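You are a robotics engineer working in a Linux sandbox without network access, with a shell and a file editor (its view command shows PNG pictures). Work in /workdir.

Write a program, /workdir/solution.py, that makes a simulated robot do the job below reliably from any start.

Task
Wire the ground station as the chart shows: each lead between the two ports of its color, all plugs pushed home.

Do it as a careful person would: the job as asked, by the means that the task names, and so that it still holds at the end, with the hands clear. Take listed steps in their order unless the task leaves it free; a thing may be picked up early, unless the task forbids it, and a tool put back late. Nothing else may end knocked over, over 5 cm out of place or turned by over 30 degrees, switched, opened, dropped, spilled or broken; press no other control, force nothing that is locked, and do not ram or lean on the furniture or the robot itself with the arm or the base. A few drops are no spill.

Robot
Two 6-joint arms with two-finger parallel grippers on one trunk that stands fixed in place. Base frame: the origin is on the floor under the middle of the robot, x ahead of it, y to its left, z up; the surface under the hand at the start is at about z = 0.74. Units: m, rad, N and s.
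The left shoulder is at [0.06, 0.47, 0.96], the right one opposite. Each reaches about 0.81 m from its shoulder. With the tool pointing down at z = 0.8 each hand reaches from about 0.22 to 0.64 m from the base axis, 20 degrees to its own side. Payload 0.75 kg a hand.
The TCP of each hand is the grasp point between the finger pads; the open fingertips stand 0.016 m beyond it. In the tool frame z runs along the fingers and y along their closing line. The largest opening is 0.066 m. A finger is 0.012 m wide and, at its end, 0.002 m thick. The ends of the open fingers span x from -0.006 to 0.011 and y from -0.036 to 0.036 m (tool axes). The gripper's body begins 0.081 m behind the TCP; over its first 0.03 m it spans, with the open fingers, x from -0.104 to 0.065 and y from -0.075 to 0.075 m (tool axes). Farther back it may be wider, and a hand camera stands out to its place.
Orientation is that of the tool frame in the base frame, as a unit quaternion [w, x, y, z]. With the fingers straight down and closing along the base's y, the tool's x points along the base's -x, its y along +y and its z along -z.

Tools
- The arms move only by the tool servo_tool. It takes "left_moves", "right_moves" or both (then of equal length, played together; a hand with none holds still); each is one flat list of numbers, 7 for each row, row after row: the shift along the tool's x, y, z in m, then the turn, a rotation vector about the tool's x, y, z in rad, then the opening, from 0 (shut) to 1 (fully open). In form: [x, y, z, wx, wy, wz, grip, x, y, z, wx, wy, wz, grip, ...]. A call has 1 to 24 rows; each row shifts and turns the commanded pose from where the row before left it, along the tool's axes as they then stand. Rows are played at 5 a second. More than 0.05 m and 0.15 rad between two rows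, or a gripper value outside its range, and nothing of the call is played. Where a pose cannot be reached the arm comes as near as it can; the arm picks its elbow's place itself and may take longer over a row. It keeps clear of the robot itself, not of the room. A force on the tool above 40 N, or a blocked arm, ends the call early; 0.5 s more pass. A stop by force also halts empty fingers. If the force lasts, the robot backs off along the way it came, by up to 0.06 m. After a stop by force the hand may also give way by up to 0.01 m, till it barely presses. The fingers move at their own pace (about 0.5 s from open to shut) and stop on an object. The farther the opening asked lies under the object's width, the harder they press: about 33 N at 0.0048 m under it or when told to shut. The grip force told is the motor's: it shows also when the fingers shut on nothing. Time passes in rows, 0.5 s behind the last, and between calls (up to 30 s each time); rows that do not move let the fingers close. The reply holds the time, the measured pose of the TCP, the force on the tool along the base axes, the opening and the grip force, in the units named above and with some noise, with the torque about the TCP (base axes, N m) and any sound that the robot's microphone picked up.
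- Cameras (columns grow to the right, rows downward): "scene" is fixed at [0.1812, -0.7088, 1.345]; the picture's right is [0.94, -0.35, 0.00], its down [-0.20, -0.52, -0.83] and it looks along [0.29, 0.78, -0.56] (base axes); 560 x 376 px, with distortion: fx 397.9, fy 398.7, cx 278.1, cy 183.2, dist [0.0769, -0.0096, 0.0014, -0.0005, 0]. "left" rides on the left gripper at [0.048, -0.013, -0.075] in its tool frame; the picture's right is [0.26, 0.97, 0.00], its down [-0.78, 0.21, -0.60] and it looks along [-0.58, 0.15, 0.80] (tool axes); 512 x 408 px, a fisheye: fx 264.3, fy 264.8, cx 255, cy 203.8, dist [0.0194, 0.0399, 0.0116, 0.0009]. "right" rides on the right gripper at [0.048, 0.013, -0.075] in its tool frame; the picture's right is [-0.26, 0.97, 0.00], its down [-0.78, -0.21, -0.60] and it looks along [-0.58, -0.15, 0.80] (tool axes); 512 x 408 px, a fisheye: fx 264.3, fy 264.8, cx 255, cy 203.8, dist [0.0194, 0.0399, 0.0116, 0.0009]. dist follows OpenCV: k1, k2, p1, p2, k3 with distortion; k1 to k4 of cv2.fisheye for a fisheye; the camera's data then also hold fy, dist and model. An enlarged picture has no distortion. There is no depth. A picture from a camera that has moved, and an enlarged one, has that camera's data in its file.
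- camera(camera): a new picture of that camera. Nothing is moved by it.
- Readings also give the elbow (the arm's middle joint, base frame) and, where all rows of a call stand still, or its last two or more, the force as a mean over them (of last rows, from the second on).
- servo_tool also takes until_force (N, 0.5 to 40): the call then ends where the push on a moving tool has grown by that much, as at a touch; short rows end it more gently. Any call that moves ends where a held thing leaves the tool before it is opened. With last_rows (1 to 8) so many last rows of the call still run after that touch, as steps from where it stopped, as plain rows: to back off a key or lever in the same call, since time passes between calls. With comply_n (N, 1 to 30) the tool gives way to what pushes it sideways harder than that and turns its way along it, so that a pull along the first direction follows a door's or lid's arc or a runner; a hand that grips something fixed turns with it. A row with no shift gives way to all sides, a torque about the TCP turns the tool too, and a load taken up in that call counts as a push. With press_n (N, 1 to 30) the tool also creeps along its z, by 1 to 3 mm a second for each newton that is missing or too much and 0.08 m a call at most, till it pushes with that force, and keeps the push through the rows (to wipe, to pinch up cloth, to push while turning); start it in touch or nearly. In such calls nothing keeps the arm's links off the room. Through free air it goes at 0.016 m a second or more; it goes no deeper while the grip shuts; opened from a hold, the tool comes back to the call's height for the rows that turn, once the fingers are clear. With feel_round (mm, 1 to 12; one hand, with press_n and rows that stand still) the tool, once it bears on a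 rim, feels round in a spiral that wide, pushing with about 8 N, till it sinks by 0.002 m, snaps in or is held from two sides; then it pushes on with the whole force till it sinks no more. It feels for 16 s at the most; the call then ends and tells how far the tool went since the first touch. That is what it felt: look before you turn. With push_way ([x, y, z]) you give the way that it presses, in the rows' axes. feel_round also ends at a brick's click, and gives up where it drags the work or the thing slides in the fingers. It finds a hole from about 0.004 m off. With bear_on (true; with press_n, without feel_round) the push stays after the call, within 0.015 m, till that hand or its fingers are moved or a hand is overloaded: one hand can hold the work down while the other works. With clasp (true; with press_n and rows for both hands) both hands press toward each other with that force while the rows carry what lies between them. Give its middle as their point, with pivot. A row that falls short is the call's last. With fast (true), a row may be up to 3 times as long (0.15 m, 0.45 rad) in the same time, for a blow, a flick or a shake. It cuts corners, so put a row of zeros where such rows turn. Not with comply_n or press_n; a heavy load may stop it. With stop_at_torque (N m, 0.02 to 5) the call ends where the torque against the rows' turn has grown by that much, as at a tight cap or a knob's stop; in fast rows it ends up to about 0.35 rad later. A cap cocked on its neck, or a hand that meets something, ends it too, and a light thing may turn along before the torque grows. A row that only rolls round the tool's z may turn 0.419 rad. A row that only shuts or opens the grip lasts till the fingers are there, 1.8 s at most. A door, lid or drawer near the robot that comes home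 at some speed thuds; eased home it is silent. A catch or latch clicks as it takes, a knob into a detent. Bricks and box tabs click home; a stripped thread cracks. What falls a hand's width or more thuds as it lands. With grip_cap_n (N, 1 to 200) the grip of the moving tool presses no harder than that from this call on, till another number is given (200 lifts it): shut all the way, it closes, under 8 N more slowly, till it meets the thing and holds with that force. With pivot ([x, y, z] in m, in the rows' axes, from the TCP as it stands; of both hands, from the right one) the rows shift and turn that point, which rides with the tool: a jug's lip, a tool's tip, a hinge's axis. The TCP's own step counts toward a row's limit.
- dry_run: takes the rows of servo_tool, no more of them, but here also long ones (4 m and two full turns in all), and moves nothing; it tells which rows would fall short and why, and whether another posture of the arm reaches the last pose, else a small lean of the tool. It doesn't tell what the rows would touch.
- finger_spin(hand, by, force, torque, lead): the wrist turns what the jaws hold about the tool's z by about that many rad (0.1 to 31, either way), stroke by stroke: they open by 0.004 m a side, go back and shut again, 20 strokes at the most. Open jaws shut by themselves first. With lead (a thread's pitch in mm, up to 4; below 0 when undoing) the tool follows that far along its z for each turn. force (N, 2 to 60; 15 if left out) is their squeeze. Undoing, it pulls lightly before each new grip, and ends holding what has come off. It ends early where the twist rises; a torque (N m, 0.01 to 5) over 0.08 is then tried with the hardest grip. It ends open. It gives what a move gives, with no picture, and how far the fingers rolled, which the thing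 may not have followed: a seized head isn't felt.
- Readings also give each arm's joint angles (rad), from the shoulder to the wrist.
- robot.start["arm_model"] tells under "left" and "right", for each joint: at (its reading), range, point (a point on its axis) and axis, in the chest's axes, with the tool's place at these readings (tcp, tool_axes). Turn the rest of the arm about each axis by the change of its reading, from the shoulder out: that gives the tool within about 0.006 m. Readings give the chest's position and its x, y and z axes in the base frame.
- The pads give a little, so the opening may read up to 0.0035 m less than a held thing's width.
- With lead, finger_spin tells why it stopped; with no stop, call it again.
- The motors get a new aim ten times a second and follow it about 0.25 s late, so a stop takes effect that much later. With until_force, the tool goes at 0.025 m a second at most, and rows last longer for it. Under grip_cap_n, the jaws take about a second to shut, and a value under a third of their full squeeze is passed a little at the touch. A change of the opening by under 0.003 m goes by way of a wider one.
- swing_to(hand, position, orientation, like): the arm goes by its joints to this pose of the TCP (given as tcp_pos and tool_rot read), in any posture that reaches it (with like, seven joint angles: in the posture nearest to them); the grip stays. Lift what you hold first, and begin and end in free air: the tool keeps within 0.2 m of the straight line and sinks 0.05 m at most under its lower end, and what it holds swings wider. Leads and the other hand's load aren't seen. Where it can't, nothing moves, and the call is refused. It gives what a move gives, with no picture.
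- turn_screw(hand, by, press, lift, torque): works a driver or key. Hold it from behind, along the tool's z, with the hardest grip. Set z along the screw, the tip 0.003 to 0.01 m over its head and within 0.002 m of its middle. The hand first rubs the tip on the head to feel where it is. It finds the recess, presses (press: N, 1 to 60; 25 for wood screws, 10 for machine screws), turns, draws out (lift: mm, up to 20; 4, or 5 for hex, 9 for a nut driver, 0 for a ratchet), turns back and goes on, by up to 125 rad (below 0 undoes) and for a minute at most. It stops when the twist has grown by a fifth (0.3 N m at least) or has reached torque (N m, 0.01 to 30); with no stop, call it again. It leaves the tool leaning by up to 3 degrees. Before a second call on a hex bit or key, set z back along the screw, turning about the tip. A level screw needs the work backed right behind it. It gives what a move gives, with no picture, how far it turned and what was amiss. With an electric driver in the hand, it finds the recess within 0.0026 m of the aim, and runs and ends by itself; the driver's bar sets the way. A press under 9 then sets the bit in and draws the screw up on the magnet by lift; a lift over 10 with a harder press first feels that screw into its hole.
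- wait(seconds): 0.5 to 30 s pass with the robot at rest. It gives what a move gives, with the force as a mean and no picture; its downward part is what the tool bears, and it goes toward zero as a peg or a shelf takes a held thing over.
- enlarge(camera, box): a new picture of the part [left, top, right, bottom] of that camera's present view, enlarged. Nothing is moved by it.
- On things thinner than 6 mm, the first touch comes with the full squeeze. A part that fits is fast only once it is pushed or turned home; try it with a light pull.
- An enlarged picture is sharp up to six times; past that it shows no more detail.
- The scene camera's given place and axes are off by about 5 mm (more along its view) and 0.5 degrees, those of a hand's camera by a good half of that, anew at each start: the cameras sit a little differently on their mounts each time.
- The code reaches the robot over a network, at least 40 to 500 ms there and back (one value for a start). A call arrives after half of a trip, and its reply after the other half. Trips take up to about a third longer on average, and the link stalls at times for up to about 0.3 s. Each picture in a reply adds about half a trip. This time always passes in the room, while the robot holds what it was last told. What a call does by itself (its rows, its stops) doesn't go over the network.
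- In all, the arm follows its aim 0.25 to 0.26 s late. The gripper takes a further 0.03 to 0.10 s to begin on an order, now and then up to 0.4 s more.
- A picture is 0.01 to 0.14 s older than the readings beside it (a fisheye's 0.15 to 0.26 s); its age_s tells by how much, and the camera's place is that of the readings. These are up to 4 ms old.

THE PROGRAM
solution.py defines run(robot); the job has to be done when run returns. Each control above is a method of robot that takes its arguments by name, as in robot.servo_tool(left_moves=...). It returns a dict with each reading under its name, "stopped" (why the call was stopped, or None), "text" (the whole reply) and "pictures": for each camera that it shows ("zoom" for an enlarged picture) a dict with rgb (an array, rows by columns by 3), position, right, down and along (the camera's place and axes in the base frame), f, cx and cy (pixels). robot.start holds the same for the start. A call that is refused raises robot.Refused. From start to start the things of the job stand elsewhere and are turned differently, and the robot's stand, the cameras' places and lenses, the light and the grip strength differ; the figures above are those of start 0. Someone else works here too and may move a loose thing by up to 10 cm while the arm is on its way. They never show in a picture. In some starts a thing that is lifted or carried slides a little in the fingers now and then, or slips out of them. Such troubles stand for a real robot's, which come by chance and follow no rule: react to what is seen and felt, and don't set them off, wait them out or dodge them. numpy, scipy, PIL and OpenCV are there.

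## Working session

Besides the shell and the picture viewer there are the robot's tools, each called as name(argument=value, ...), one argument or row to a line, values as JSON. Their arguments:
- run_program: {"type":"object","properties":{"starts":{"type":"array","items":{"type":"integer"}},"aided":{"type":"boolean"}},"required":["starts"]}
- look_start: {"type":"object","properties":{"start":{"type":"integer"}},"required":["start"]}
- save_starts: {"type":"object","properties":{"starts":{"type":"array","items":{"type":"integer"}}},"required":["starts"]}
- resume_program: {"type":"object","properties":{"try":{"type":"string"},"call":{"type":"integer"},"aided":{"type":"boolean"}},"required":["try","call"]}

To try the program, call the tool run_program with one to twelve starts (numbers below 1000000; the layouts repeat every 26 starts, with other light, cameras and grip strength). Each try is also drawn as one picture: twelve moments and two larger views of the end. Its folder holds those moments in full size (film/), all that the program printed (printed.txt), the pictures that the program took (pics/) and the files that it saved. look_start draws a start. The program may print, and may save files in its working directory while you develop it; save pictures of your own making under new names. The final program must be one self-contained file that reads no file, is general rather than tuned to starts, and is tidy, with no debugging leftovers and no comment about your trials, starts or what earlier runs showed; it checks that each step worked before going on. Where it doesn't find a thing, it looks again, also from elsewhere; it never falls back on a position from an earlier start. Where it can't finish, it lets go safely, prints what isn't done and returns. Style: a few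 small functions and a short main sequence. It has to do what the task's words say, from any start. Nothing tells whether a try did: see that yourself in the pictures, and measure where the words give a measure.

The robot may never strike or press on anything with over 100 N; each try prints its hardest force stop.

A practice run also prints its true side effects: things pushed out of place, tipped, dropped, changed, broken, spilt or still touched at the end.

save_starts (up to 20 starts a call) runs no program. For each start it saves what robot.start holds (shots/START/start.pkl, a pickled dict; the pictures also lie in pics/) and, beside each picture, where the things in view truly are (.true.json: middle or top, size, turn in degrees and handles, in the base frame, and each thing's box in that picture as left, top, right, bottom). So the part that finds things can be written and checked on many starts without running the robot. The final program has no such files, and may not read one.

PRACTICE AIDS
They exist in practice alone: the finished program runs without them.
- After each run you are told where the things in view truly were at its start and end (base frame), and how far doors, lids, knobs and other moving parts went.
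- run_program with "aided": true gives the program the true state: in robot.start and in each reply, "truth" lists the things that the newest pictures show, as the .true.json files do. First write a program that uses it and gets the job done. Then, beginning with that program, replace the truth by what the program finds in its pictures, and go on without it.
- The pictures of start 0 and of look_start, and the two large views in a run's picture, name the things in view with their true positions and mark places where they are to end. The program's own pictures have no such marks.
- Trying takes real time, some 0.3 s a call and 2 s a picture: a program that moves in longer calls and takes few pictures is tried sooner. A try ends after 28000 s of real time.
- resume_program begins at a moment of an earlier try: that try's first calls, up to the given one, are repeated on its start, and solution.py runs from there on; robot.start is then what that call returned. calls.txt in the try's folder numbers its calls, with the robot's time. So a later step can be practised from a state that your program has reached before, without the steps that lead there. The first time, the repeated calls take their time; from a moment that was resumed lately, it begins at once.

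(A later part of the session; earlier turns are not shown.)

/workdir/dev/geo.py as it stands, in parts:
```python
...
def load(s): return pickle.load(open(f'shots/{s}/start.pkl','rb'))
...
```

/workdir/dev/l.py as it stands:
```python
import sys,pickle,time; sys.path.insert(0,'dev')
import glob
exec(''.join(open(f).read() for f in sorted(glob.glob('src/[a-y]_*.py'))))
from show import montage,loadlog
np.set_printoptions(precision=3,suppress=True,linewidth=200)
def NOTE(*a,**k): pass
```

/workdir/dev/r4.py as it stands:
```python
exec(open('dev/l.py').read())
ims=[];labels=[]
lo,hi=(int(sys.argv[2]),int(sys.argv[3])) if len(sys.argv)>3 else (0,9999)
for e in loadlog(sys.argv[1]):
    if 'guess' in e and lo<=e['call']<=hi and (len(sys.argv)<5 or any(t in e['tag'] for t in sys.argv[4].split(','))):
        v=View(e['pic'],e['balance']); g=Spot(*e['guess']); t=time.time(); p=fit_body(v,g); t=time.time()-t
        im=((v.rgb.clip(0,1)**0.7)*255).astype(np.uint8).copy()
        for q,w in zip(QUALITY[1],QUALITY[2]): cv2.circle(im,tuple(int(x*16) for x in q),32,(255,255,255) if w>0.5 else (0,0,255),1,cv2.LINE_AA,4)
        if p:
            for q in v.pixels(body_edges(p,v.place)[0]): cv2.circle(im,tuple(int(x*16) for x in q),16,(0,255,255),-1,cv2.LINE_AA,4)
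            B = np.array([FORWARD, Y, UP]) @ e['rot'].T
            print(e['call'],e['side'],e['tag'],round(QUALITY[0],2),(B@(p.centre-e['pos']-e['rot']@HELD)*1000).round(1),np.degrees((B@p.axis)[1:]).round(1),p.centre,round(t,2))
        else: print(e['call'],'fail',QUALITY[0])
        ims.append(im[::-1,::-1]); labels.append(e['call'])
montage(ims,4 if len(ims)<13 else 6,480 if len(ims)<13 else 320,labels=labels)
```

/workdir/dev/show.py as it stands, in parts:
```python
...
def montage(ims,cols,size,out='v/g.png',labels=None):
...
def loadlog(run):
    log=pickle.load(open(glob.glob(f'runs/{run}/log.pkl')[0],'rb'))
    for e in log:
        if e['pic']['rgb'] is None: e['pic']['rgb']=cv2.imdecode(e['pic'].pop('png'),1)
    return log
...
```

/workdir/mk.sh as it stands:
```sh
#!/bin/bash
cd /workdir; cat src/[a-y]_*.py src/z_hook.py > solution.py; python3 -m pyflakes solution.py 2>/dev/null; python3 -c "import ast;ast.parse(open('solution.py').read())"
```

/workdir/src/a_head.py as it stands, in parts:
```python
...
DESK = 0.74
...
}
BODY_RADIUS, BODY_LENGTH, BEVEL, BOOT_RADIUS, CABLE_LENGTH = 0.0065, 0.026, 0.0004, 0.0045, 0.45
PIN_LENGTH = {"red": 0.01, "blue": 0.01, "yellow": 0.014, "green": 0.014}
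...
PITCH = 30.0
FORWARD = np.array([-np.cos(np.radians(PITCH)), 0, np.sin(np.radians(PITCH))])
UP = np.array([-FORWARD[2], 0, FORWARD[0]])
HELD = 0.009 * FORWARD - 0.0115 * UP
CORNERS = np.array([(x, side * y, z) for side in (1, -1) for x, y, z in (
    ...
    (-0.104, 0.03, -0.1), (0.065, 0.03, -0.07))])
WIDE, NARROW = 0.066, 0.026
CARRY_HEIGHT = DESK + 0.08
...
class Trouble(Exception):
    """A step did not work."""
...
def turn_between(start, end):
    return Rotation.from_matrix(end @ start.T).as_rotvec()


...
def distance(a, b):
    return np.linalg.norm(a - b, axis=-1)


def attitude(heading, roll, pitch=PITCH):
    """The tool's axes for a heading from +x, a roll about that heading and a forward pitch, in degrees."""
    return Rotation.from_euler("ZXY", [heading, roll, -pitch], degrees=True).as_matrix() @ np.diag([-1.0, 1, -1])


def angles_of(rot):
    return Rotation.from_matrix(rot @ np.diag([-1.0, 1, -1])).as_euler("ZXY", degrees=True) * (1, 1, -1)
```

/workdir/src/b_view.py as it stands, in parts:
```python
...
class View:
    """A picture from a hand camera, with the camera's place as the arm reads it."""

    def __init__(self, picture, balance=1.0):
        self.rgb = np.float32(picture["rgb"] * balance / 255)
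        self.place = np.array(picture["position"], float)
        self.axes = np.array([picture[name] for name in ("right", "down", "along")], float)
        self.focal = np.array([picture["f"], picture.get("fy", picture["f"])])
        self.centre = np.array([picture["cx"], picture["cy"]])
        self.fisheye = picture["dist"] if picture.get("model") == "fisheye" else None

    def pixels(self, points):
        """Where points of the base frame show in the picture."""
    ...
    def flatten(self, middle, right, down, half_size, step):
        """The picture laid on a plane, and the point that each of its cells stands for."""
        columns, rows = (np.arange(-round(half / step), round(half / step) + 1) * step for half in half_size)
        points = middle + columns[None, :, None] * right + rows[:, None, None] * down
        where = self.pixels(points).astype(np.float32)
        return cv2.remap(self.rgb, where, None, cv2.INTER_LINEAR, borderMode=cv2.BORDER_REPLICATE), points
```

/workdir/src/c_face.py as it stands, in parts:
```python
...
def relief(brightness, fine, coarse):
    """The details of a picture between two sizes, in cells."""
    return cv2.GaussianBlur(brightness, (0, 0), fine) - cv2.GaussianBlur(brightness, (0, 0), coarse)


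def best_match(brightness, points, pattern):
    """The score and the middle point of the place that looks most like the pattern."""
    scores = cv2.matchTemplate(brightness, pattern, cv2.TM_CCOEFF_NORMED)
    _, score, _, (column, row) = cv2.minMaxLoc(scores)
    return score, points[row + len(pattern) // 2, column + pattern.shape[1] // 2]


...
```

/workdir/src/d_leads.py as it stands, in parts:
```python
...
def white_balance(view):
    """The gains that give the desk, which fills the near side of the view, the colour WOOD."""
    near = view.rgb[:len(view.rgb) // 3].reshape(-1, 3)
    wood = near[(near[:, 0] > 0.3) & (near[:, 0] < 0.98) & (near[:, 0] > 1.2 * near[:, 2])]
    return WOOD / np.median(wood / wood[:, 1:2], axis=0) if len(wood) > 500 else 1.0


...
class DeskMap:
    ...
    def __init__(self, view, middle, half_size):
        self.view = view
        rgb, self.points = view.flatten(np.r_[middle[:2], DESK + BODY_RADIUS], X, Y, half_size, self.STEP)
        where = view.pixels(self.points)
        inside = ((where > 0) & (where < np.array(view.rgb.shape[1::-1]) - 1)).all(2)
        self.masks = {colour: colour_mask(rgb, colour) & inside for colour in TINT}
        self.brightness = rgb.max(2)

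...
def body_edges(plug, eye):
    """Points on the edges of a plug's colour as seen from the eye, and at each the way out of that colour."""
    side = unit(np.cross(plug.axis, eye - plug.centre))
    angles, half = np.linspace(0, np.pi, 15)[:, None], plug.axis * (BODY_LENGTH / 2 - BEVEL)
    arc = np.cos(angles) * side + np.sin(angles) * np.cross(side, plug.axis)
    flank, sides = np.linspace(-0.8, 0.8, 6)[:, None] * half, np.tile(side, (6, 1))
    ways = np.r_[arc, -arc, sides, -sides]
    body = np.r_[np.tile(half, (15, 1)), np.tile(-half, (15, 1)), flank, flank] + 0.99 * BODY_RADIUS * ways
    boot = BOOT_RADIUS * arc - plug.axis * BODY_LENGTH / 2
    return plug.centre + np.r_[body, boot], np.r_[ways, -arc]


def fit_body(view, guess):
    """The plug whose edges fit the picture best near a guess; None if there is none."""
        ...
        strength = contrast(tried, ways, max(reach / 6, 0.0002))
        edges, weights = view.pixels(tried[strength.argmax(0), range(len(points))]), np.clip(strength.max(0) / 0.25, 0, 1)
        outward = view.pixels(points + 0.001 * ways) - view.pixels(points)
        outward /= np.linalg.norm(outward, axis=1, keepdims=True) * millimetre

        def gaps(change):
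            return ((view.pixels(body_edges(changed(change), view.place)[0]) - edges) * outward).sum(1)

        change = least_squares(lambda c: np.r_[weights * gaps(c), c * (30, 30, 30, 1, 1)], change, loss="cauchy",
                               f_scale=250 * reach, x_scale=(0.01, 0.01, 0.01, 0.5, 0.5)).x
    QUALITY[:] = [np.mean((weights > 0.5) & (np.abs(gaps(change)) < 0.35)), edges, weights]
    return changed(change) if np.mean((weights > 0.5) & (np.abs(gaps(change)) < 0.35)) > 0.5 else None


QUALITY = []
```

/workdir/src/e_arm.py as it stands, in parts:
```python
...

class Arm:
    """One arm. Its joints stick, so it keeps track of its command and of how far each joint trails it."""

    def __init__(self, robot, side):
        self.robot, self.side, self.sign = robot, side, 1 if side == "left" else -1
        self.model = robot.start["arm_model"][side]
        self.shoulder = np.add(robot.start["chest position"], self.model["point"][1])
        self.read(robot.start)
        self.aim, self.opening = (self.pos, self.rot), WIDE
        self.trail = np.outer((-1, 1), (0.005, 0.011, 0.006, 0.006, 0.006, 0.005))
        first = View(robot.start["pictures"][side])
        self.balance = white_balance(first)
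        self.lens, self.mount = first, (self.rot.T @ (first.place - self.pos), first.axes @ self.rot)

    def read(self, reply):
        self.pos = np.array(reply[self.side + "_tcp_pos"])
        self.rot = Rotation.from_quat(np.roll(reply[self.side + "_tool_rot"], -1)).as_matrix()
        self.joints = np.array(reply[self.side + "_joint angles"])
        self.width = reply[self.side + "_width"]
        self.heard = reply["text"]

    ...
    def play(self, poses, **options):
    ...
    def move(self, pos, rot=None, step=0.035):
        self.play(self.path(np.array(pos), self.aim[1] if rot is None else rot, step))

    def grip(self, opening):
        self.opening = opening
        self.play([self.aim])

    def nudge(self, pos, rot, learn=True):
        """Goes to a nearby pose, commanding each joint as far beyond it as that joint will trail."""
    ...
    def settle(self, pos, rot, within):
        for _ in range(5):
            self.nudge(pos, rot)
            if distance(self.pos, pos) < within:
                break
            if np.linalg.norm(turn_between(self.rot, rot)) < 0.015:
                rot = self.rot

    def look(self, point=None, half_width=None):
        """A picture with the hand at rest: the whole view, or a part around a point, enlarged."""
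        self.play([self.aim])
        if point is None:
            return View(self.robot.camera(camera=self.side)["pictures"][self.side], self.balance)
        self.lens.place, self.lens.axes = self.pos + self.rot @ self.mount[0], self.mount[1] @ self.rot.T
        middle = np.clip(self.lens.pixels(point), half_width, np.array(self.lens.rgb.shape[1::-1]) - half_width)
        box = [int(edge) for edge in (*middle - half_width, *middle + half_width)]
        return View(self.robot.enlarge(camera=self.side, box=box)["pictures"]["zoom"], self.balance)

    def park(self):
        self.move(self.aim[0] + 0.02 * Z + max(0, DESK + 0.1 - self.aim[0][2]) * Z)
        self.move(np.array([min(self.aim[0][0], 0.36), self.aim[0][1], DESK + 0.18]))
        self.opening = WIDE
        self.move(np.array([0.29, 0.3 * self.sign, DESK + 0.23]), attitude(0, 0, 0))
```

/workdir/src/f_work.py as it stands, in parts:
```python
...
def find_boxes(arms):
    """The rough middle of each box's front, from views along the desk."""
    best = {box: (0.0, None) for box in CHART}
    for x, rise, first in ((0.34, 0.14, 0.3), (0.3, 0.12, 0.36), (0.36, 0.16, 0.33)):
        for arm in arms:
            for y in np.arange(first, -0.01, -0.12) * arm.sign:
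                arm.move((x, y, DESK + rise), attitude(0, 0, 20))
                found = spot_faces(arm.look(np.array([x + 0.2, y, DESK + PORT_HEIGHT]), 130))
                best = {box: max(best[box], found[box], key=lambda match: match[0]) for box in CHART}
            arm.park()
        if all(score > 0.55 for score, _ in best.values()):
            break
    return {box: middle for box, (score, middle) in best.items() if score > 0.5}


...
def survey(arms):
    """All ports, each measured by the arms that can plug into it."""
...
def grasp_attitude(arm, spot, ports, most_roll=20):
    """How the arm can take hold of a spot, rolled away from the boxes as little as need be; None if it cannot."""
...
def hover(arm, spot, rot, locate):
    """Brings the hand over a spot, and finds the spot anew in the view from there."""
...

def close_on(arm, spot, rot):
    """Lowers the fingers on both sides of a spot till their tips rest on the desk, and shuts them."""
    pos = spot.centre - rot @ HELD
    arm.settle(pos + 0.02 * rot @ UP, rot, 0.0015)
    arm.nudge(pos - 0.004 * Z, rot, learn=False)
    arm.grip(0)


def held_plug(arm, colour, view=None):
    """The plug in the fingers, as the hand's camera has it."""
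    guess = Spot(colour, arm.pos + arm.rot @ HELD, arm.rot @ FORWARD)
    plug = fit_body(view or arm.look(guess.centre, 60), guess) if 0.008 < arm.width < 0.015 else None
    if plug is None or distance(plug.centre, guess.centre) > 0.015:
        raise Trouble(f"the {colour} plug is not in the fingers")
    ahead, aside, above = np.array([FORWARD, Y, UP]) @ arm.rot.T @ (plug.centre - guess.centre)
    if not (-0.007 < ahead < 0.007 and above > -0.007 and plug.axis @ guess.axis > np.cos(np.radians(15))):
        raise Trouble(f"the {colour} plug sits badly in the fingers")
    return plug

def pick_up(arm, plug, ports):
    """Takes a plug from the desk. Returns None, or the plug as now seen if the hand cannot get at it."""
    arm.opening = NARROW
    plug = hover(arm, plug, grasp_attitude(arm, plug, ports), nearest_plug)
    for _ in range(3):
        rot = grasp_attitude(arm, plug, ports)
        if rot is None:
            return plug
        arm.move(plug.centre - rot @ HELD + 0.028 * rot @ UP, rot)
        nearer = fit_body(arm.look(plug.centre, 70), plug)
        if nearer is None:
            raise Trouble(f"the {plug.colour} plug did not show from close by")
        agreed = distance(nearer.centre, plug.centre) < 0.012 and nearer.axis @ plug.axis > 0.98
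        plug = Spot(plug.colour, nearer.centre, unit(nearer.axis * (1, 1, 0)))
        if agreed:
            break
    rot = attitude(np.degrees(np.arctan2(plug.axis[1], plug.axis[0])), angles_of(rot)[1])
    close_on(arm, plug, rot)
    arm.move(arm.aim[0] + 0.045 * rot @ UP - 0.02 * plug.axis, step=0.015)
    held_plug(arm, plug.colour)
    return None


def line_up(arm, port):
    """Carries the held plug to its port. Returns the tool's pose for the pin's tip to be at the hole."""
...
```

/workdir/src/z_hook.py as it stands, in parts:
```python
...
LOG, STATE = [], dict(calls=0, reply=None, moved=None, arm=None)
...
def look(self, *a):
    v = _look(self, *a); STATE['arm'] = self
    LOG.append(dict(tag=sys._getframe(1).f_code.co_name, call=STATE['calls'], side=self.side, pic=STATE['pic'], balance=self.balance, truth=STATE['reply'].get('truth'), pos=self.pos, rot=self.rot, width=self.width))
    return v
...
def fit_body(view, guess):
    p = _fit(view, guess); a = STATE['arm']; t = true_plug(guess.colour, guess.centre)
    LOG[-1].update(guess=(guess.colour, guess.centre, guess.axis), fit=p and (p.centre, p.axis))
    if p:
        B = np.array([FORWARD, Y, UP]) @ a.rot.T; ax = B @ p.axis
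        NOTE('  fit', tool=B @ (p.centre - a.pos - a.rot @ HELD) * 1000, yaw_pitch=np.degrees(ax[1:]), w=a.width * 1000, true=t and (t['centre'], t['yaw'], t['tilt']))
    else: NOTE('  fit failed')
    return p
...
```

View /workdir/v/g.png

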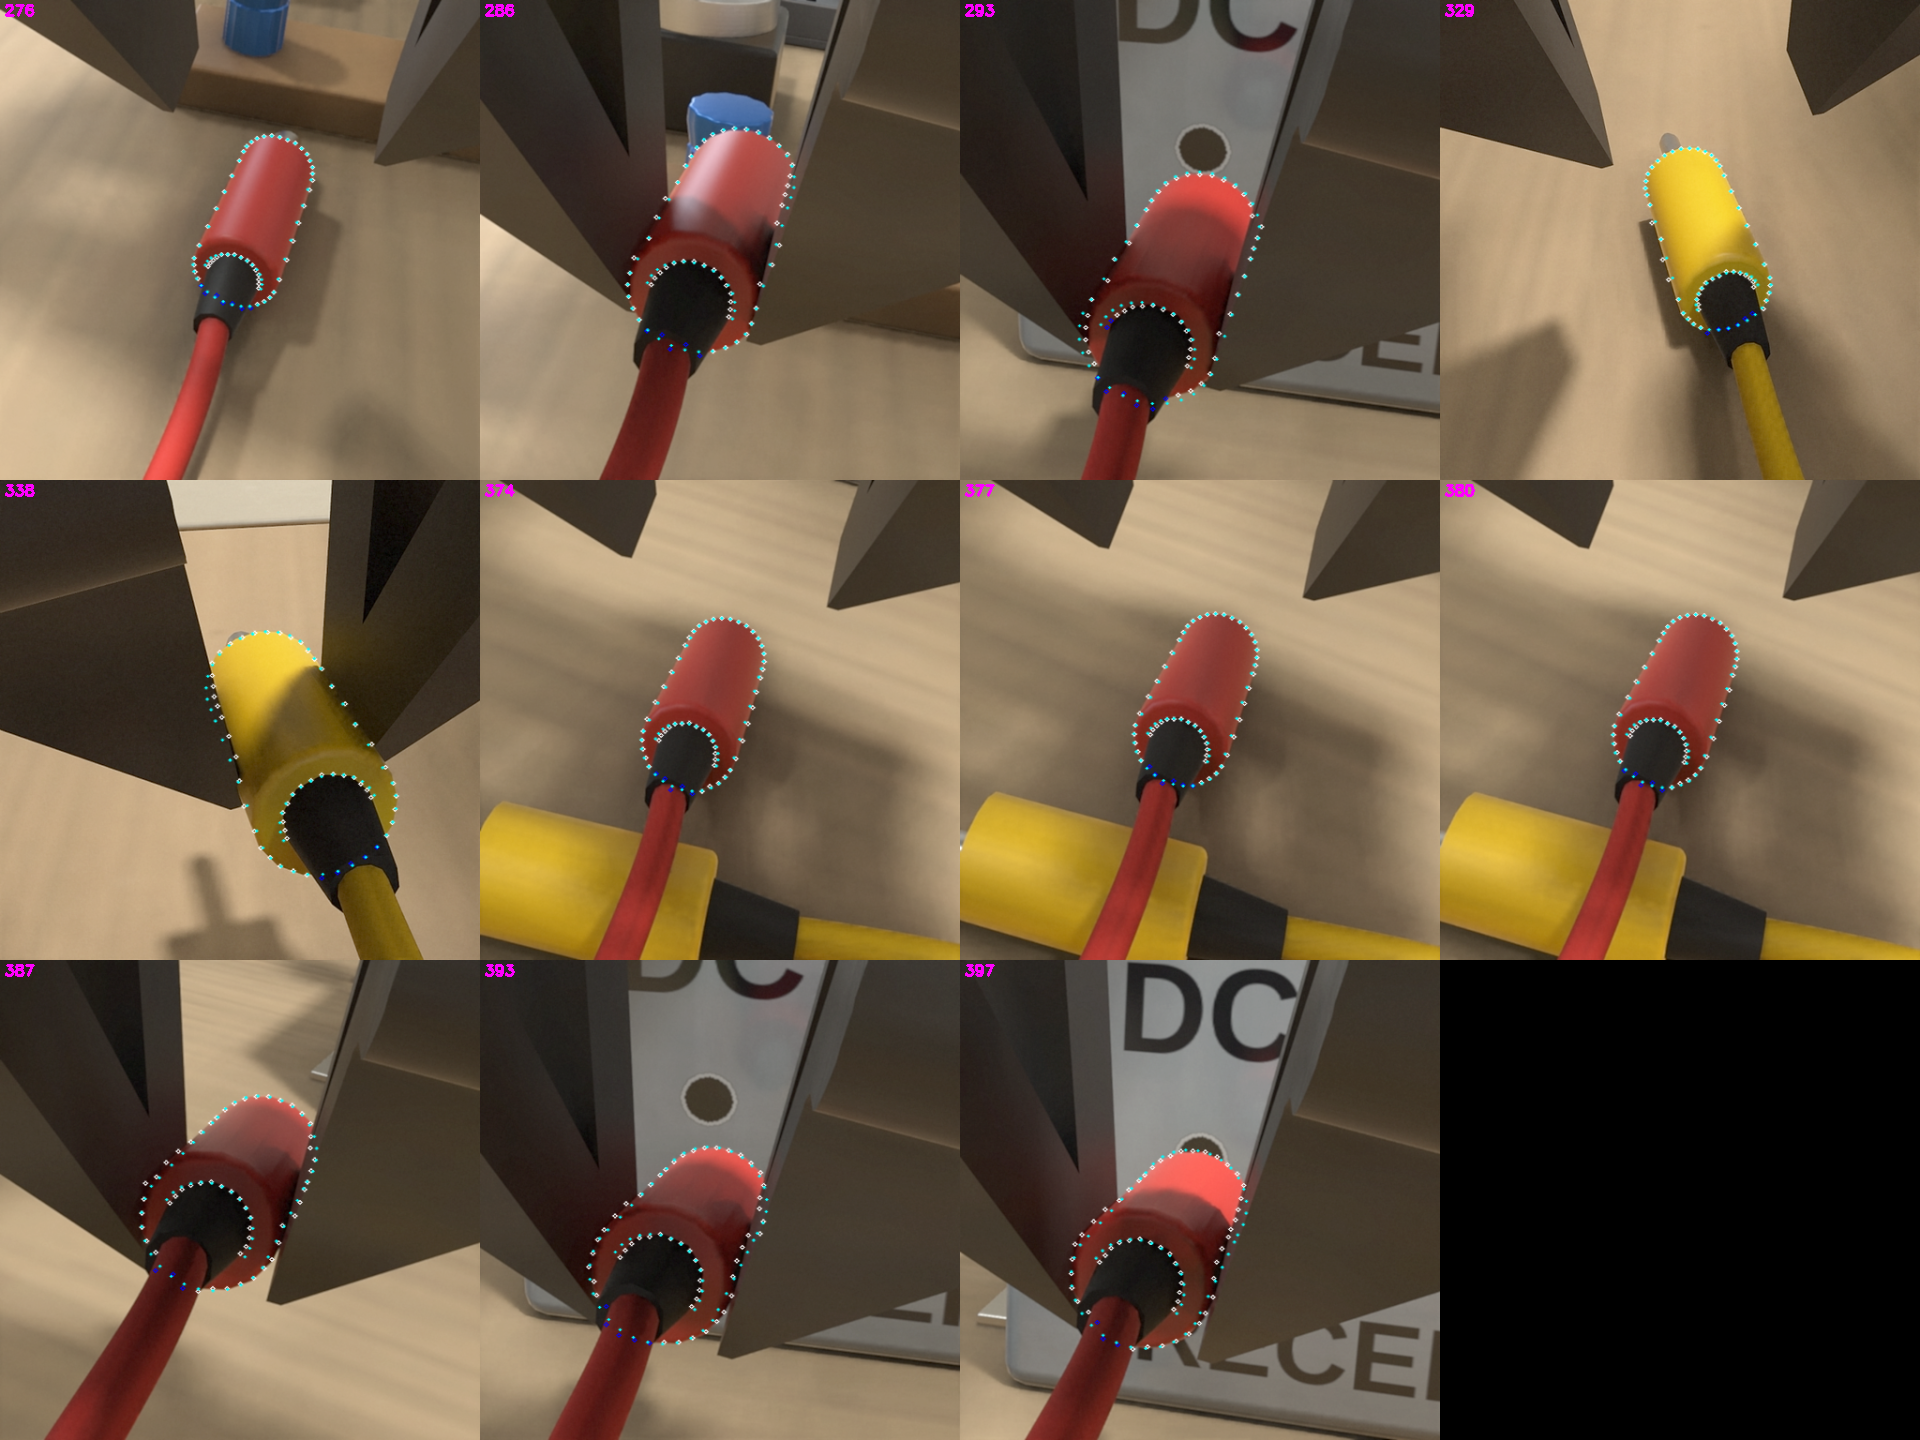

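```bash
cd /workdir; cat > dev/m1.py <<'E'
exec(open('dev/l.py').read())
ims=[]
for n in (0,3,7,12):
    s=pickle.load(open(f'shots/{n}/start.pkl','rb'))
    for side in ('left','right'):
        v=View(s['pictures'][side]); pos=np.array(s[side+'_tcp_pos']); rot=Rotation.from_quat(np.roll(s[side+'_tool_rot'],-1)).as_matrix()
        print(n,side,(rot.T@(v.place-pos)).round(4),s[side+'_width'])
        flat,pts=v.flatten(pos+rot@(0,0,0.016),rot[:,1],rot[:,0],(0.075,0.04),0.0002)
        im=(flat**0.7*255).astype(np.uint8).copy()
        for x in (-0.006,0.011):
            for y in (-0.033,0.033): cv2.circle(im,(int(375+y/0.0002),int(200+x/0.0002)),3,(255,0,255),-1)
        ims.append(im)
montage(ims,2,751)
E
python3 dev/m1.py
```

```text
0 left [ 0.048 -0.013 -0.075] 0.0659
0 right [ 0.049  0.013 -0.075] 0.0659
3 left [ 0.049 -0.013 -0.075] 0.0659
3 right [ 0.049  0.013 -0.075] 0.0659
7 left [ 0.048 -0.013 -0.075] 0.066
7 right [ 0.048  0.012 -0.075] 0.066
12 left [ 0.048 -0.012 -0.075] 0.0659
12 right [ 0.047  0.013 -0.075] 0.0659
```

View /workdir/v/g.png

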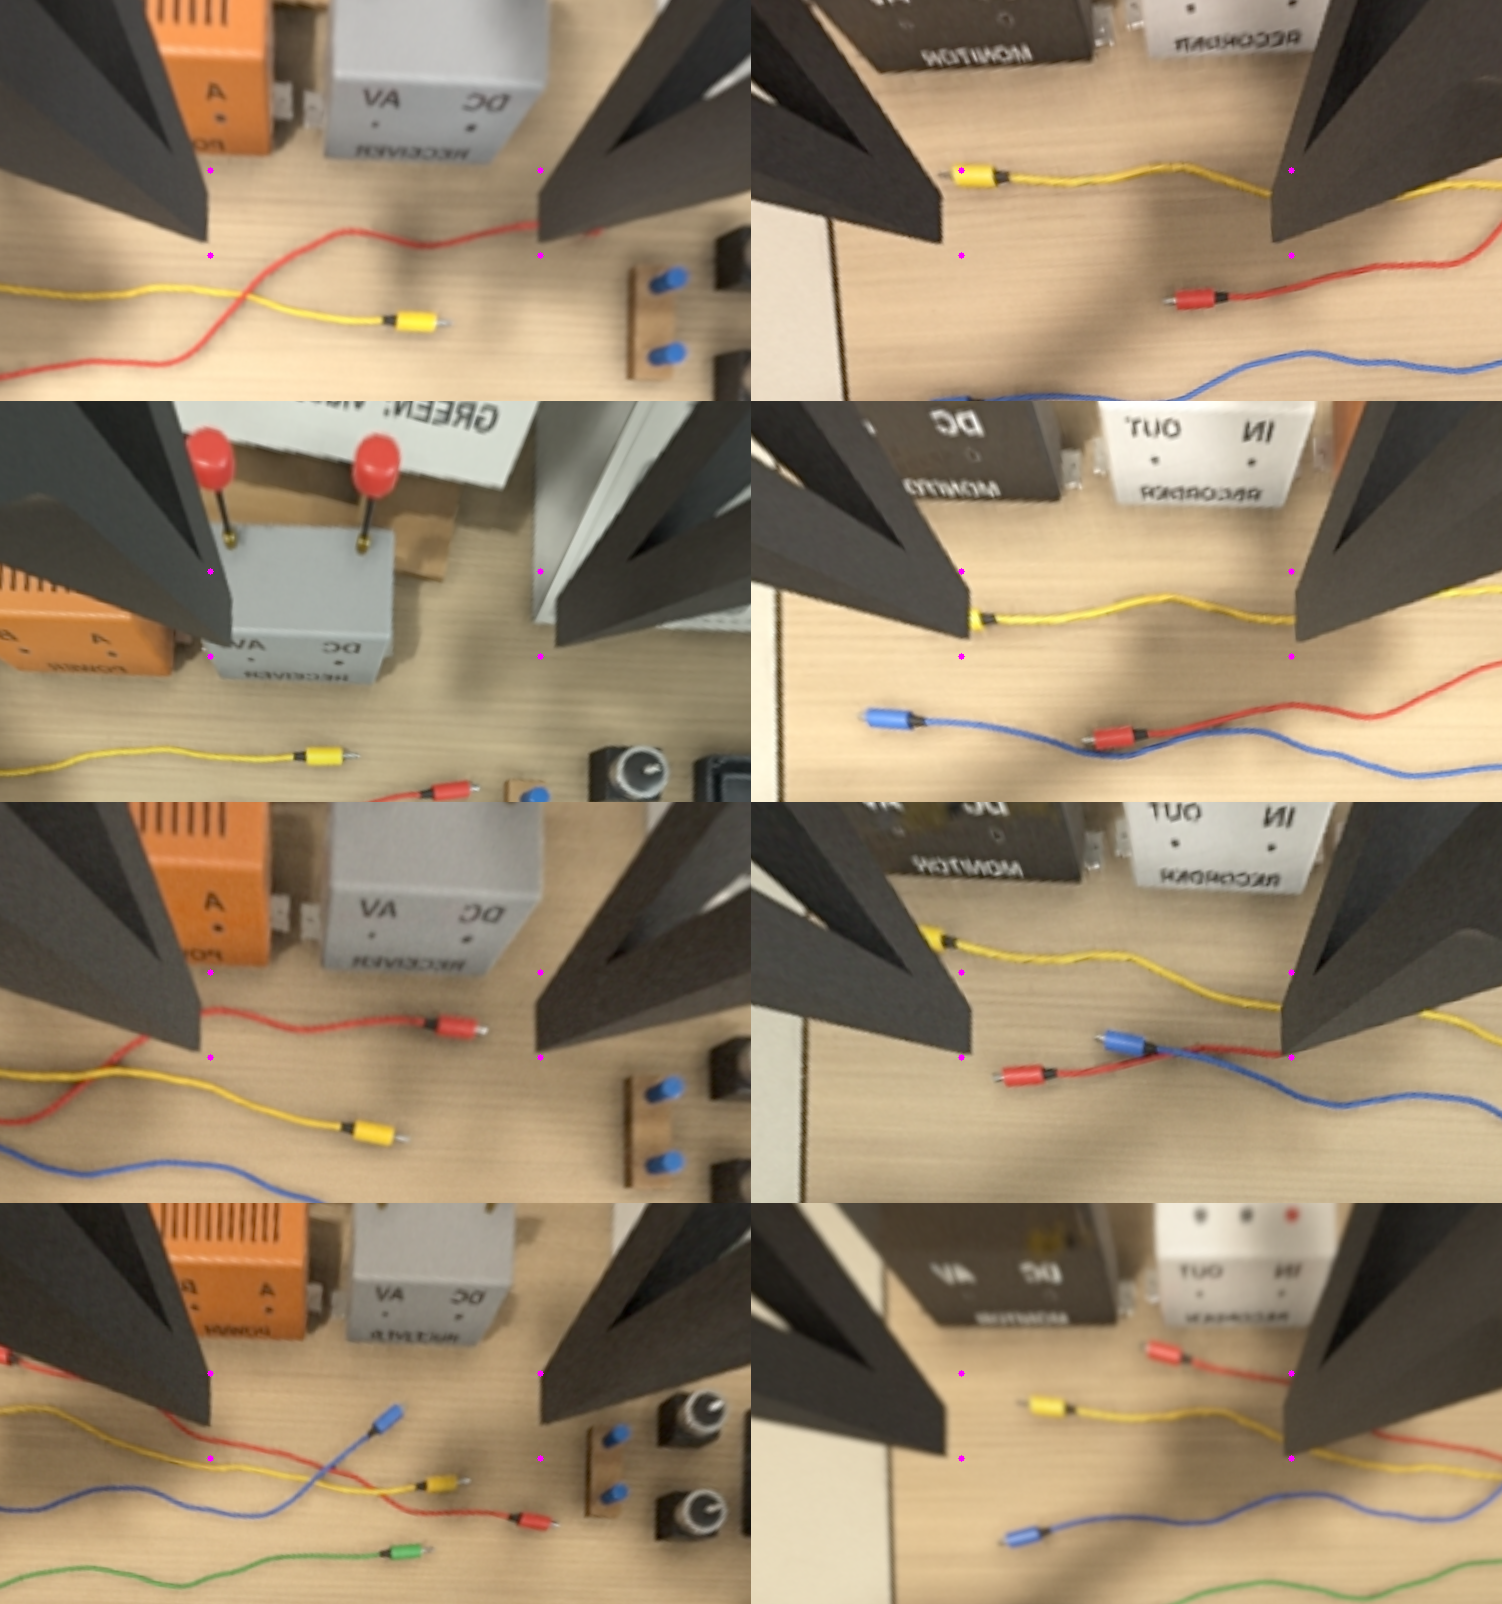

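```bash
cd /workdir; cat > dev/m2.py <<'E'
exec(open('dev/l.py').read())
np.set_printoptions(precision=5)
for e in loadlog('014_start0')[::9]:
    p=e['pic']; print(e['side'],p['position'],p['right'],e['rot'].T@(np.array(p['position'])-e['pos']))
step=0.0002
def wedge(sign,near):
    # outline in (outward, x) mm about the rear corner
    pts=np.array([(0,0),(0,-9),(22*(0.42 if near else 0.68),-9-22),(40,-40),(40,40*(-0.42 if near else -0.33))])
    im=np.ones((161,161),np.float32)
    cv2.fillPoly(im,[np.int32((pts*(sign,1)*5+80)*16)],0,cv2.LINE_8,4)
    return cv2.GaussianBlur(im,(0,0),2)
res={}
acc={}
for n in range(26):
    s=pickle.load(open(f'shots/{n}/start.pkl','rb'))
    for side,sg in (('left',1),('right',-1)):
        v=View(s['pictures'][side]); pos=np.array(s[side+'_tcp_pos']); rot=Rotation.from_quat(np.roll(s[side+'_tool_rot'],-1)).as_matrix()
        out=[]
        for sign in (-1,1):
            flat,pts=v.flatten(pos+rot@(0.008,sign*0.033,0.016),rot[:,1],rot[:,0],(0.026,0.026),step)
            b=np.log(flat.max(2)+0.05)
            sc,p=best_match(relief(b,2,8),pts,relief(wedge(sign,sign!=sg),2,8)[10:-30,30:-30][:,:] if False else relief(wedge(sign,sign!=sg),2,8))
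            q=rot.T@(p-pos); out+=[sc,q[0]*1000,q[1]*1000]
            f2,_=v.flatten(p,rot[:,1]*sign,rot[:,0],(0.03,0.03),0.0001); acc.setdefault(sign!=sg,[]).append(np.log(f2.max(2)+0.05))
        res[n,side]=out
np.set_printoptions(precision=2)
for side in ('left','right'):
    a=np.array([res[n,side] for n in range(26)]); print(side,'mean',a.mean(0),'std',a.std(0),'min',a.min(0),'max',a.max(0),'dx',(a[:,1]-a[:,4]).std(),'w',(a[:,5]-a[:,2]).mean(),(a[:,5]-a[:,2]).std())
ims=[]
for k in (True,False):
    m=np.exp(np.median(acc[k],0))*300; m=np.dstack([m]*3); 
    for t in range(0,601,50): m[t,::4]=(255,0,255); m[::4,t]=(255,0,255)
    ims.append(m)
montage(ims,2,601)
E
python3 dev/m2.py
```

```text
left [0.2729 0.2874 0.9382] [-0.244   0.9641 -0.1048] [ 0.04808 -0.01373 -0.07486]
right [ 0.3507 -0.2176  0.8421] [0.2139 0.9761 0.0376] [ 0.04826  0.01228 -0.07523]
left [0.4076 0.1677 0.885 ] [-0.8924 -0.0085 -0.4511] [ 0.04871 -0.01281 -0.07495]
left [0.3731 0.0211 0.8624] [0.863  0.3352 0.3779] [ 0.04734 -0.01242 -0.07441]
left [0.3807 0.0245 0.8632] [0.8779 0.2902 0.3808] [ 0.04761 -0.01274 -0.07446]
right [0.4117 0.0155 0.8749] [ 0.7787 -0.2111  0.5908] [ 0.04726  0.01268 -0.07485]
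left [0.3983 0.2195 0.8898] [-0.9827 -0.1338 -0.1278] [ 0.04888 -0.0129  -0.07513]
right [ 0.255  -0.0619  1.043 ] [0.2541 0.967  0.0192] [ 0.04841  0.01231 -0.07521]
right [ 0.2537 -0.0595  1.0416] [0.2539 0.9671 0.0182] [ 0.04867  0.01261 -0.07502]
left mean [  0.75   9.34 -33.34   0.6    8.66  32.52] std [0.09 1.93 2.07 0.1  1.97 2.01] min [  0.5    4.8  -37.     0.41   4.4   27.8 ] max [  0.9   12.2  -28.6    0.77  11.8   36.8 ] dx 0.5055900530816916 w 65.85384615384618 2.164438241070487
right mean [  0.71   9.01 -33.77   0.65   9.43  32.73] std [0.07 1.91 2.41 0.09 1.96 2.76] min [  0.54   5.4  -41.     0.47   5.4   27.  ] max [  0.85  15.6  -29.4    0.82  15.8   39.8 ] dx 0.3054727638717576 w 66.50000000000001 2.0816044108035867
```

View /workdir/v/g.png

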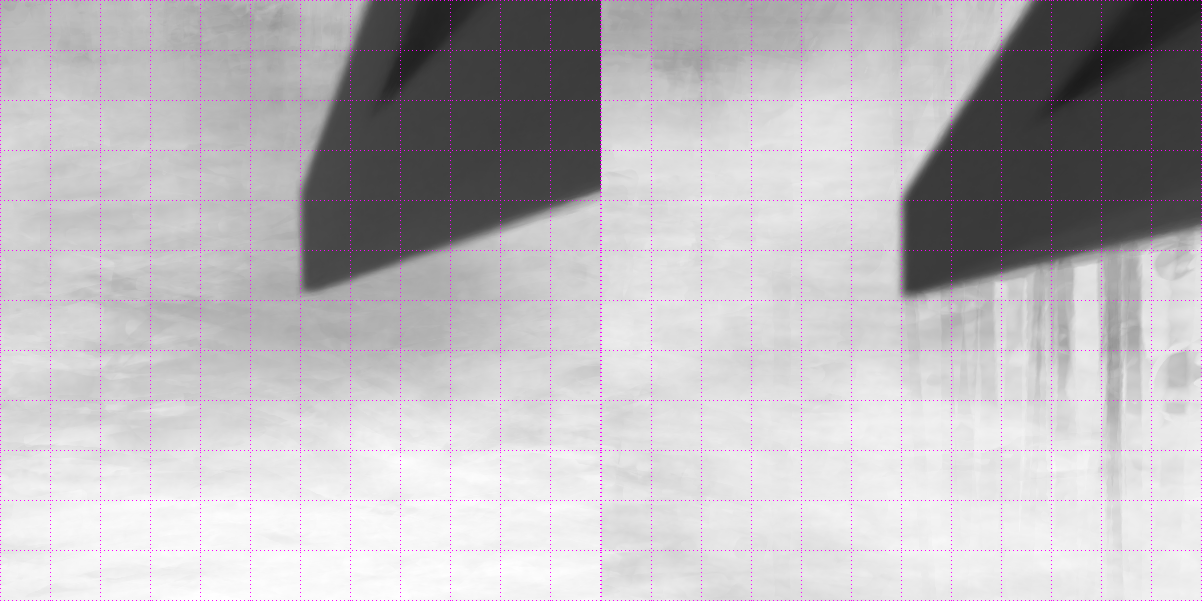

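```bash
cd /workdir; cat > dev/sub.py <<'E'
def sub(f,a,b):
    f='src/'+f+'.py'; s=open(f).read(); assert s.count(a)==1,(f,a,s.count(a)); open(f,'w').write(s.replace(a,b))
def func(f,name,new,indent=''):
    """replace a whole def"""
    import re
    f='src/'+f+'.py'; s=open(f).read()
    m=re.search(r'^'+indent+r'def '+name+r'\(.*?\n(?=\n+'+(indent and '(?:'+indent+r'|)')+r'\S|\Z)',s,re.S|re.M); assert m,name
    open(f,'w').write(s[:m.start()]+new.lstrip('\n')+s[m.end():])
E
python3 - <<'E'
exec(open('/workdir/dev/sub.py').read())
sub('a_head','HELD = 0.009 * FORWARD','HELD = 0.007 * FORWARD')
sub('a_head','0.0004, 0.0045, 0.45','0.0004, 0.0043, 0.45')
sub('a_head','WIDE, NARROW = 0.066, 0.026','FINGERTIP = np.array([0.0085, 0.033, 0.016])\nWIDE, NARROW = 0.066, 0.026')
sub('b_view','def __init__(self, picture, balance=1.0):','def __init__(self, picture, balance=1.0, shift=0.0):')
sub('b_view','self.place = np.array(picture["position"], float)','self.place = np.array(picture["position"], float) + shift')
sub('d_leads','''    boot = BOOT_RADIUS * arc - plug.axis * BODY_LENGTH / 2
    return plug.centre + np.r_[body, boot], np.r_[ways, -arc]''','''    boot = BOOT_RADIUS * arc[1:-1] - plug.axis * BODY_LENGTH / 2
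    return plug.centre + np.r_[body, boot], np.r_[ways, -arc[1:-1]]''')
sub('d_leads','''        change = least_squares(lambda c: np.r_[weights * gaps(c), c * (30, 30, 30, 1, 1)], change, loss="cauchy",
                               f_scale=250 * reach, x_scale=(0.01, 0.01, 0.01, 0.5, 0.5)).x''','''        change += least_squares(lambda step: np.r_[weights * gaps(change + step), (change + step) * (30, 30, 30, 1, 1)],
                                np.zeros(5), loss="cauchy", f_scale=250 * reach, x_scale=(0.01, 0.01, 0.01, 0.5, 0.5)).x''')
sub('e_arm','''        first = View(robot.start["pictures"][side])
        self.balance = white_balance(first)
        self.lens, self.mount = first, (self.rot.T @ (first.place - self.pos), first.axes @ self.rot)
''','''        self.lens = View(robot.start["pictures"][side])
        self.mount = self.rot.T @ (self.lens.place - self.pos), self.lens.axes @ self.rot
        self.balance, self.mount_error = white_balance(self.lens), np.zeros(3)
''')
func('e_arm','look','''
    def look(self, point=None, half_width=None):
        """A picture with the hand at rest: the whole view, or a part around a point, enlarged."""
        self.play([self.aim])
        if point is None:
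            picture = self.robot.camera(camera=self.side)["pictures"][self.side]
        else:
            self.lens.place, self.lens.axes = self.pos + self.rot @ (self.mount[0] + self.mount_error), self.mount[1] @ self.rot.T
            middle = np.clip(self.lens.pixels(point), half_width, np.array(self.lens.rgb.shape[1::-1]) - half_width)
            box = [int(edge) for edge in (*middle - half_width, *middle + half_width)]
            picture = self.robot.enlarge(camera=self.side, box=box)["pictures"]["zoom"]
        return View(picture, self.balance, self.rot @ self.mount_error)

    def calibrate(self):
        """Finds how far the camera sits off its mount, from where the open fingertips show in its picture."""
        for x, y in ((0.29, 0.2), (0.27, 0.1), (0.33, 0.28)):
            self.move((x, y * self.sign, DESK + 0.2), attitude(0, 0, 0))
            view = self.look()
            scores, tips = zip(*(find_fingertip(view, self.pos, self.rot, side, side != self.sign) for side in (1, -1)))
            NOTE('tips', scores=np.array(scores) * 100)
            if min(scores) > 0.6:
                towards = self.rot.T @ (np.mean(tips, axis=0) - view.place) * WIDE / distance(*tips)
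                self.mount_error = FINGERTIP * (1, 0, 1) - towards - self.rot.T @ (view.place - self.pos)
                NOTE('mount', error=self.mount_error * 1000)
                return
''','    ')
sub('e_arm','''class Arm:''','''def find_fingertip(view, pos, rot, side, near):
    """The score and the apparent place of an open finger's rear corner. The finger near the camera looks steeper."""
    inner, outer = (0.32, 0.35) if near else (0.65, 0.235)
    outward, back = np.meshgrid(*[np.arange(-70, 71) * 0.0002] * 2)
    finger = (outward > np.maximum(0, inner * (-back - 0.01))) & (back < -outer * outward)
    flat, points = view.flatten(pos + rot @ (FINGERTIP * (1, side, 1)), side * rot[:, 1], rot[:, 0], (0.025, 0.025), 0.0002)
    return best_match(relief(np.log(flat.max(2) + 0.05), 2, 8), points, relief(np.float32(~finger), 3, 8))


class Arm:''')
func('f_work','close_on','''
def close_on(arm, spot, rot):
    """Lowers the fingers on both sides of a spot till their tips rest on the desk, and shuts them."""
    pos, down = spot.centre - rot @ HELD, -rot @ UP
    arm.settle(pos - 0.012 * down, rot, 0.0012)
    arm.nudge(pos - 0.003 * down, rot, learn=False)
    for _ in range(8):
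        before = arm.pos
        arm.move(arm.aim[0] + 0.003 * down)
        NOTE('  down', at=np.array([FORWARD, Y, UP]) @ rot.T @ (arm.pos - pos) * 1000, turn=np.degrees(turn_between(rot, arm.rot)), F=np.array(STATE['moved'][arm.side + '_wrist_force']))
        if (arm.pos - before) @ down < 0.0012:
            break
    arm.opening = 0
    arm.move(arm.aim[0] + NARROW / 2 * abs(rot[2, 1]) * down)
    arm.grip(0)
    NOTE('  shut', at=np.array([FORWARD, Y, UP]) @ rot.T @ (arm.pos - pos) * 1000, turn=np.degrees(turn_between(rot, arm.rot)), w=arm.width * 1000)
''')
func('f_work','pick_up','''
def pick_up(arm, plug, ports):
    """Takes a plug from the desk. Returns None, or the plug as now seen if the hand cannot get at it."""
    arm.opening = NARROW
    plug = hover(arm, plug, grasp_attitude(arm, plug, ports), nearest_plug)
    rot = grasp_attitude(arm, plug, ports)
    if rot is None:
        return plug
    arm.move(plug.centre - rot @ HELD + 0.032 * rot @ UP, rot)
    for attempt in range(4):
        nearer = fit_body(arm.look(plug.centre, 70), plug)
        if nearer is None:
            raise Trouble(f"the {plug.colour} plug did not show from close by")
        agreed, plug = attempt and distance(nearer.centre, plug.centre) < 0.005, nearer
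        heading, slope = np.degrees([np.arctan2(plug.axis[1], plug.axis[0]), np.arcsin(plug.axis[2])])
        rot = attitude(heading, angles_of(rot)[1], PITCH + np.clip(slope, -12, 12))
        if agreed:
            break
        arm.settle(plug.centre - rot @ HELD + 0.016 * rot @ UP, rot, 0.002)
    close_on(arm, plug, rot)
    arm.move(arm.aim[0] + 0.05 * rot @ UP - 0.02 * plug.axis, step=0.015)
    held_plug(arm, plug.colour)
    return None
''')
sub('f_work','''        arm.park()
    ports = survey(arms)''','''        arm.calibrate()
        arm.park()
    ports = survey(arms)''')
sub('z_hook',"pos=self.pos, rot=self.rot, width=self.width))","pos=self.pos, rot=self.rot, width=self.width, shift=self.rot @ self.mount_error))")
sub('z_hook',"NOTE('  fit', tool","NOTE('  fit', q=float(QUALITY[0]), tool")
sub('z_hook',"NOTE('  fit failed')","NOTE('  fit failed', q=float(QUALITY[0]))")
E
sed -i "s/View(e\['pic'\],e\['balance'\])/View(e['pic'],e['balance'],e.get('shift',0))/" dev/r4.py
cat > dev/m3.py <<'E'
exec(open('dev/l.py').read())
out=[]
for n in range(26):
    s=pickle.load(open(f'shots/{n}/start.pkl','rb'))
    for side,sg in (('left',1),('right',-1)):
        view=View(s['pictures'][side]); pos=np.array(s[side+'_tcp_pos']); rot=Rotation.from_quat(np.roll(s[side+'_tool_rot'],-1)).as_matrix()
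        scores, tips = zip(*(find_fingertip(view, pos, rot, k, k != sg) for k in (1, -1)))
        towards = rot.T @ (np.mean(tips, axis=0) - view.place) * WIDE / distance(*tips)
        out.append([*scores,*(FINGERTIP * (1, 0, 1) - towards - rot.T @ (view.place - pos))*1000])
a=np.array(out); print(a.mean(0),a.std(0),a.min(0),a.max(0),np.sort(a[:,:2].min(1))[:10])
E
python3 dev/m3.py; ./mk.sh
```

```text
[ 0.746  0.875 -0.424  0.398  0.508] [0.115 0.087 2.23  2.123 2.967] [ 0.475  0.57  -6.475 -5.455 -6.197] [0.922 0.982 4.399 6.321 7.336] [0.475 0.484 0.534 0.545 0.553 0.57  0.587 0.622 0.624 0.624]
```

```bash
cd /workdir; sed -i 's/if min(scores) > 0.6:/if min(scores) > 0.55:/' src/e_arm.py; ./mk.sh
```

```text
(no output)
```

run_program(
  starts=[8],
  aided=true,
)

```text
start 8: the program ran to its end; ended at 673 s after 551 calls; force stops 0; side effects: none; picture: runs/015_start8/film.png
truly, at the start (base frame, m): red lead middle [0.318, 0.124, 0.743]; red plug middle [0.296, 0.371, 0.746], turned -174.0 degrees; red plug middle [0.348, -0.122, 0.746], turned -172.0 degrees; blue lead middle [0.326, 0.0, 0.744]; blue plug middle [0.333, 0.246, 0.746], turned 174.0 degrees; blue plug middle [0.324, -0.248, 0.746], turned -179.0 degrees; yellow lead middle [0.422, -0.04, 0.743]; yellow plug middle [0.39, 0.208, 0.746], turned -173.0 degrees; yellow plug middle [0.451, -0.288, 0.746], turned -173.0 degrees; green lead middle [0.248, -0.062, 0.743]; green plug middle [0.245, 0.188, 0.746], turned -179.0 degrees; green plug middle [0.251, -0.312, 0.746], turned -179.0 degrees; blue stick end middle [0.395, 0.415, 0.759], turned -90.0 degrees; blue stick end middle [0.445, 0.415, 0.759], turned -90.0 degrees; peg block middle [0.42,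 0.415, 0.747], turned -90.0 degrees; stick gimbal middle [0.38, 0.485, 0.762], turned -90.0 degrees
truly, at the end (base frame, m): red lead middle [0.409, 0.144, 0.764]; red plug middle [0.516, 0.27, 0.781], turned 80.0 degrees; red plug middle [0.516, 0.115, 0.78], turned -93.0 degrees; blue lead middle [0.407, -0.064, 0.759]; blue plug middle [0.516, 0.055, 0.781], turned 86.0 degrees; blue plug middle [0.516, -0.21, 0.781], turned -94.0 degrees; yellow lead middle [0.363, 0.089, 0.752]; yellow plug middle [0.519, 0.21, 0.78], turned 91.0 degrees; yellow plug middle [0.429, -0.086, 0.746], turned 62.0 degrees; green lead middle [0.248, -0.062, 0.743]; green plug middle [0.245, 0.189, 0.746], turned 177.0 degrees; green plug middle [0.251, -0.312, 0.746], turned -179.0 degrees; blue stick end middle [0.395, 0.415, 0.759], turned -90.0 degrees; peg block middle [0.42, 0.415, 0.747], turned -90.0 degrees; blue stick end middle [0.445, 0.415, 0.759], turned -90.0 degrees; stick gimbal middle [0.38, 0.485, 0.762], turned -90.0 degrees
0.4] off=[2.3 -0.6 0.1] hole=[0.0 2.0 -1.4]
 466 before err=[-3.9 0.5 -0.2] F[2.8 1.2 -2.2] w10.8  true [0.501, -0.211, 0.781] -95.0 87
 467 in err=[4.8 1.1 1.2] F[-6.9 -2.8 4.2] w10.8  true [0.51, -0.21, 0.782] -98.0 85
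 468 push err=[5.5 0.9 0.9] F[-8.6 -2.2 5.1] w10.8  true [0.511, -0.21, 0.782] -98.0 85
 469 push err=[5.8 1.0 0.9] F[-9.8 -4.6 5.4] w10.8  true [0.511, -0.21, 0.782] -99.0 85
 470 push err=[7.1 1.4 0.8] F[-12.2 -4.6 6.3] w10.8  true [0.512, -0.21, 0.782] -98.0 85
 471 push err=[8.0 1.3 0.8] F[-12.5 -4.9 6.3] w10.8  true [0.513, -0.21, 0.782] -98.0 85
 472 push err=[9.7 1.4 0.4] F[-11.4 -4.5 6.9] w10.8  true [0.515, -0.21, 0.782] -98.0 85
 473 push err=[11.0 1.2 0.4] F[-11.1 -2.9 5.6] w10.8 snap true [0.516, -0.21, 0.781] -98.0 85
 474 push err=[11.3 1.4 0.3] F[-15.1 -4.8 6.7] w10.8  true [0.516, -0.21, 0.781] -98.0 85
 504 handle colour=red at=[0.275 0.310 0.746] port=RECEIVERDC arm=left
 510   fit q=0.87 tool=[19.2 3.1 -44.5] yaw_pitch=[2.0 1.6] w=25.90 true=([0.282, 0.328, 0.746], -178.0, 90)
 514   fit q=0.82 tool=[2.5 0.3 -15.6] yaw_pitch=[0.1 0.3] w=25.90 true=([0.282, 0.328, 0.746], -178.0, 90)
 521   down at=[0.7 -0.3 2.5] turn=[0.5 -0.0 -0.1] F=[-3.5 2.5 11.7]
 523   shut at=[-0.1 -0.8 2.7] turn=[0.6 -0.1 -0.3] w=10.80
 526   fit q=0.65 tool=[1.2 0.2 -1.8] yaw_pitch=[-1.2 0.2] w=10.80 true=([0.281, 0.311, 0.788], -176.0, 91)
 534   fit q=0.71 tool=[-0.3 0.7 -2.3] yaw_pitch=[-0.7 0.1] w=10.80 true=([0.485, 0.266, 0.779], 74.0, 86)
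 534 line score=0.97 turn=[0.0 0.1 2.3] off=[-0.1 -1.4 3.8] hole=[0.0 -0.4 2.2]
 536 before err=[-4.1 -0.3 -0.3] F[-2.1 1.5 -0.5] w10.8  true [0.497, 0.269, 0.783] 75.0 86
 537 in err=[7.7 0.6 -1.2] F[-3.2 -0.3 0.3] w10.8  true [0.508, 0.27, 0.782] 74.0 86
 538 push err=[8.3 0.5 -1.1] F[-3.1 1.1 0.3] w10.8  true [0.509, 0.27, 0.782] 74.0 86
 539 push err=[9.6 0.4 -1.3] F[-5.5 1.8 3.0] w10.8  true [0.51, 0.27, 0.782] 75.0 86
 540 push err=[10.1 0.5 -1.2] F[-5.3 1.9 3.5] w10.8  true [0.51, 0.27, 0.782] 74.0 86
 541 push err=[11.4 0.9 -1.6] F[-10.8 3.6 6.0] w10.8  true [0.511, 0.27, 0.782] 74.0 86
 542 push err=[12.0 0.7 -1.3] F[-11.3 3.5 7.2] w10.8  true [0.512, 0.27, 0.782] 74.0 86
 543 push err=[12.8 0.7 -1.5] F[-14.6 4.1 7.6] w10.8  true [0.513, 0.27, 0.782] 75.0 86
 544 push err=[16.0 0.8 -1.7] F[-11.7 2.7 6.7] w10.8 snap true [0.516, 0.27, 0.781] 75.0 86
 545 push err=[16.4 0.7 -2.0] F[-16.4 5.1 8.0] w10.8  true [0.516, 0.27, 0.781] 76.0 86
not plugged in: ['RECORDER IN', 'RECORDER OUT', 'MONITOR AV']
```

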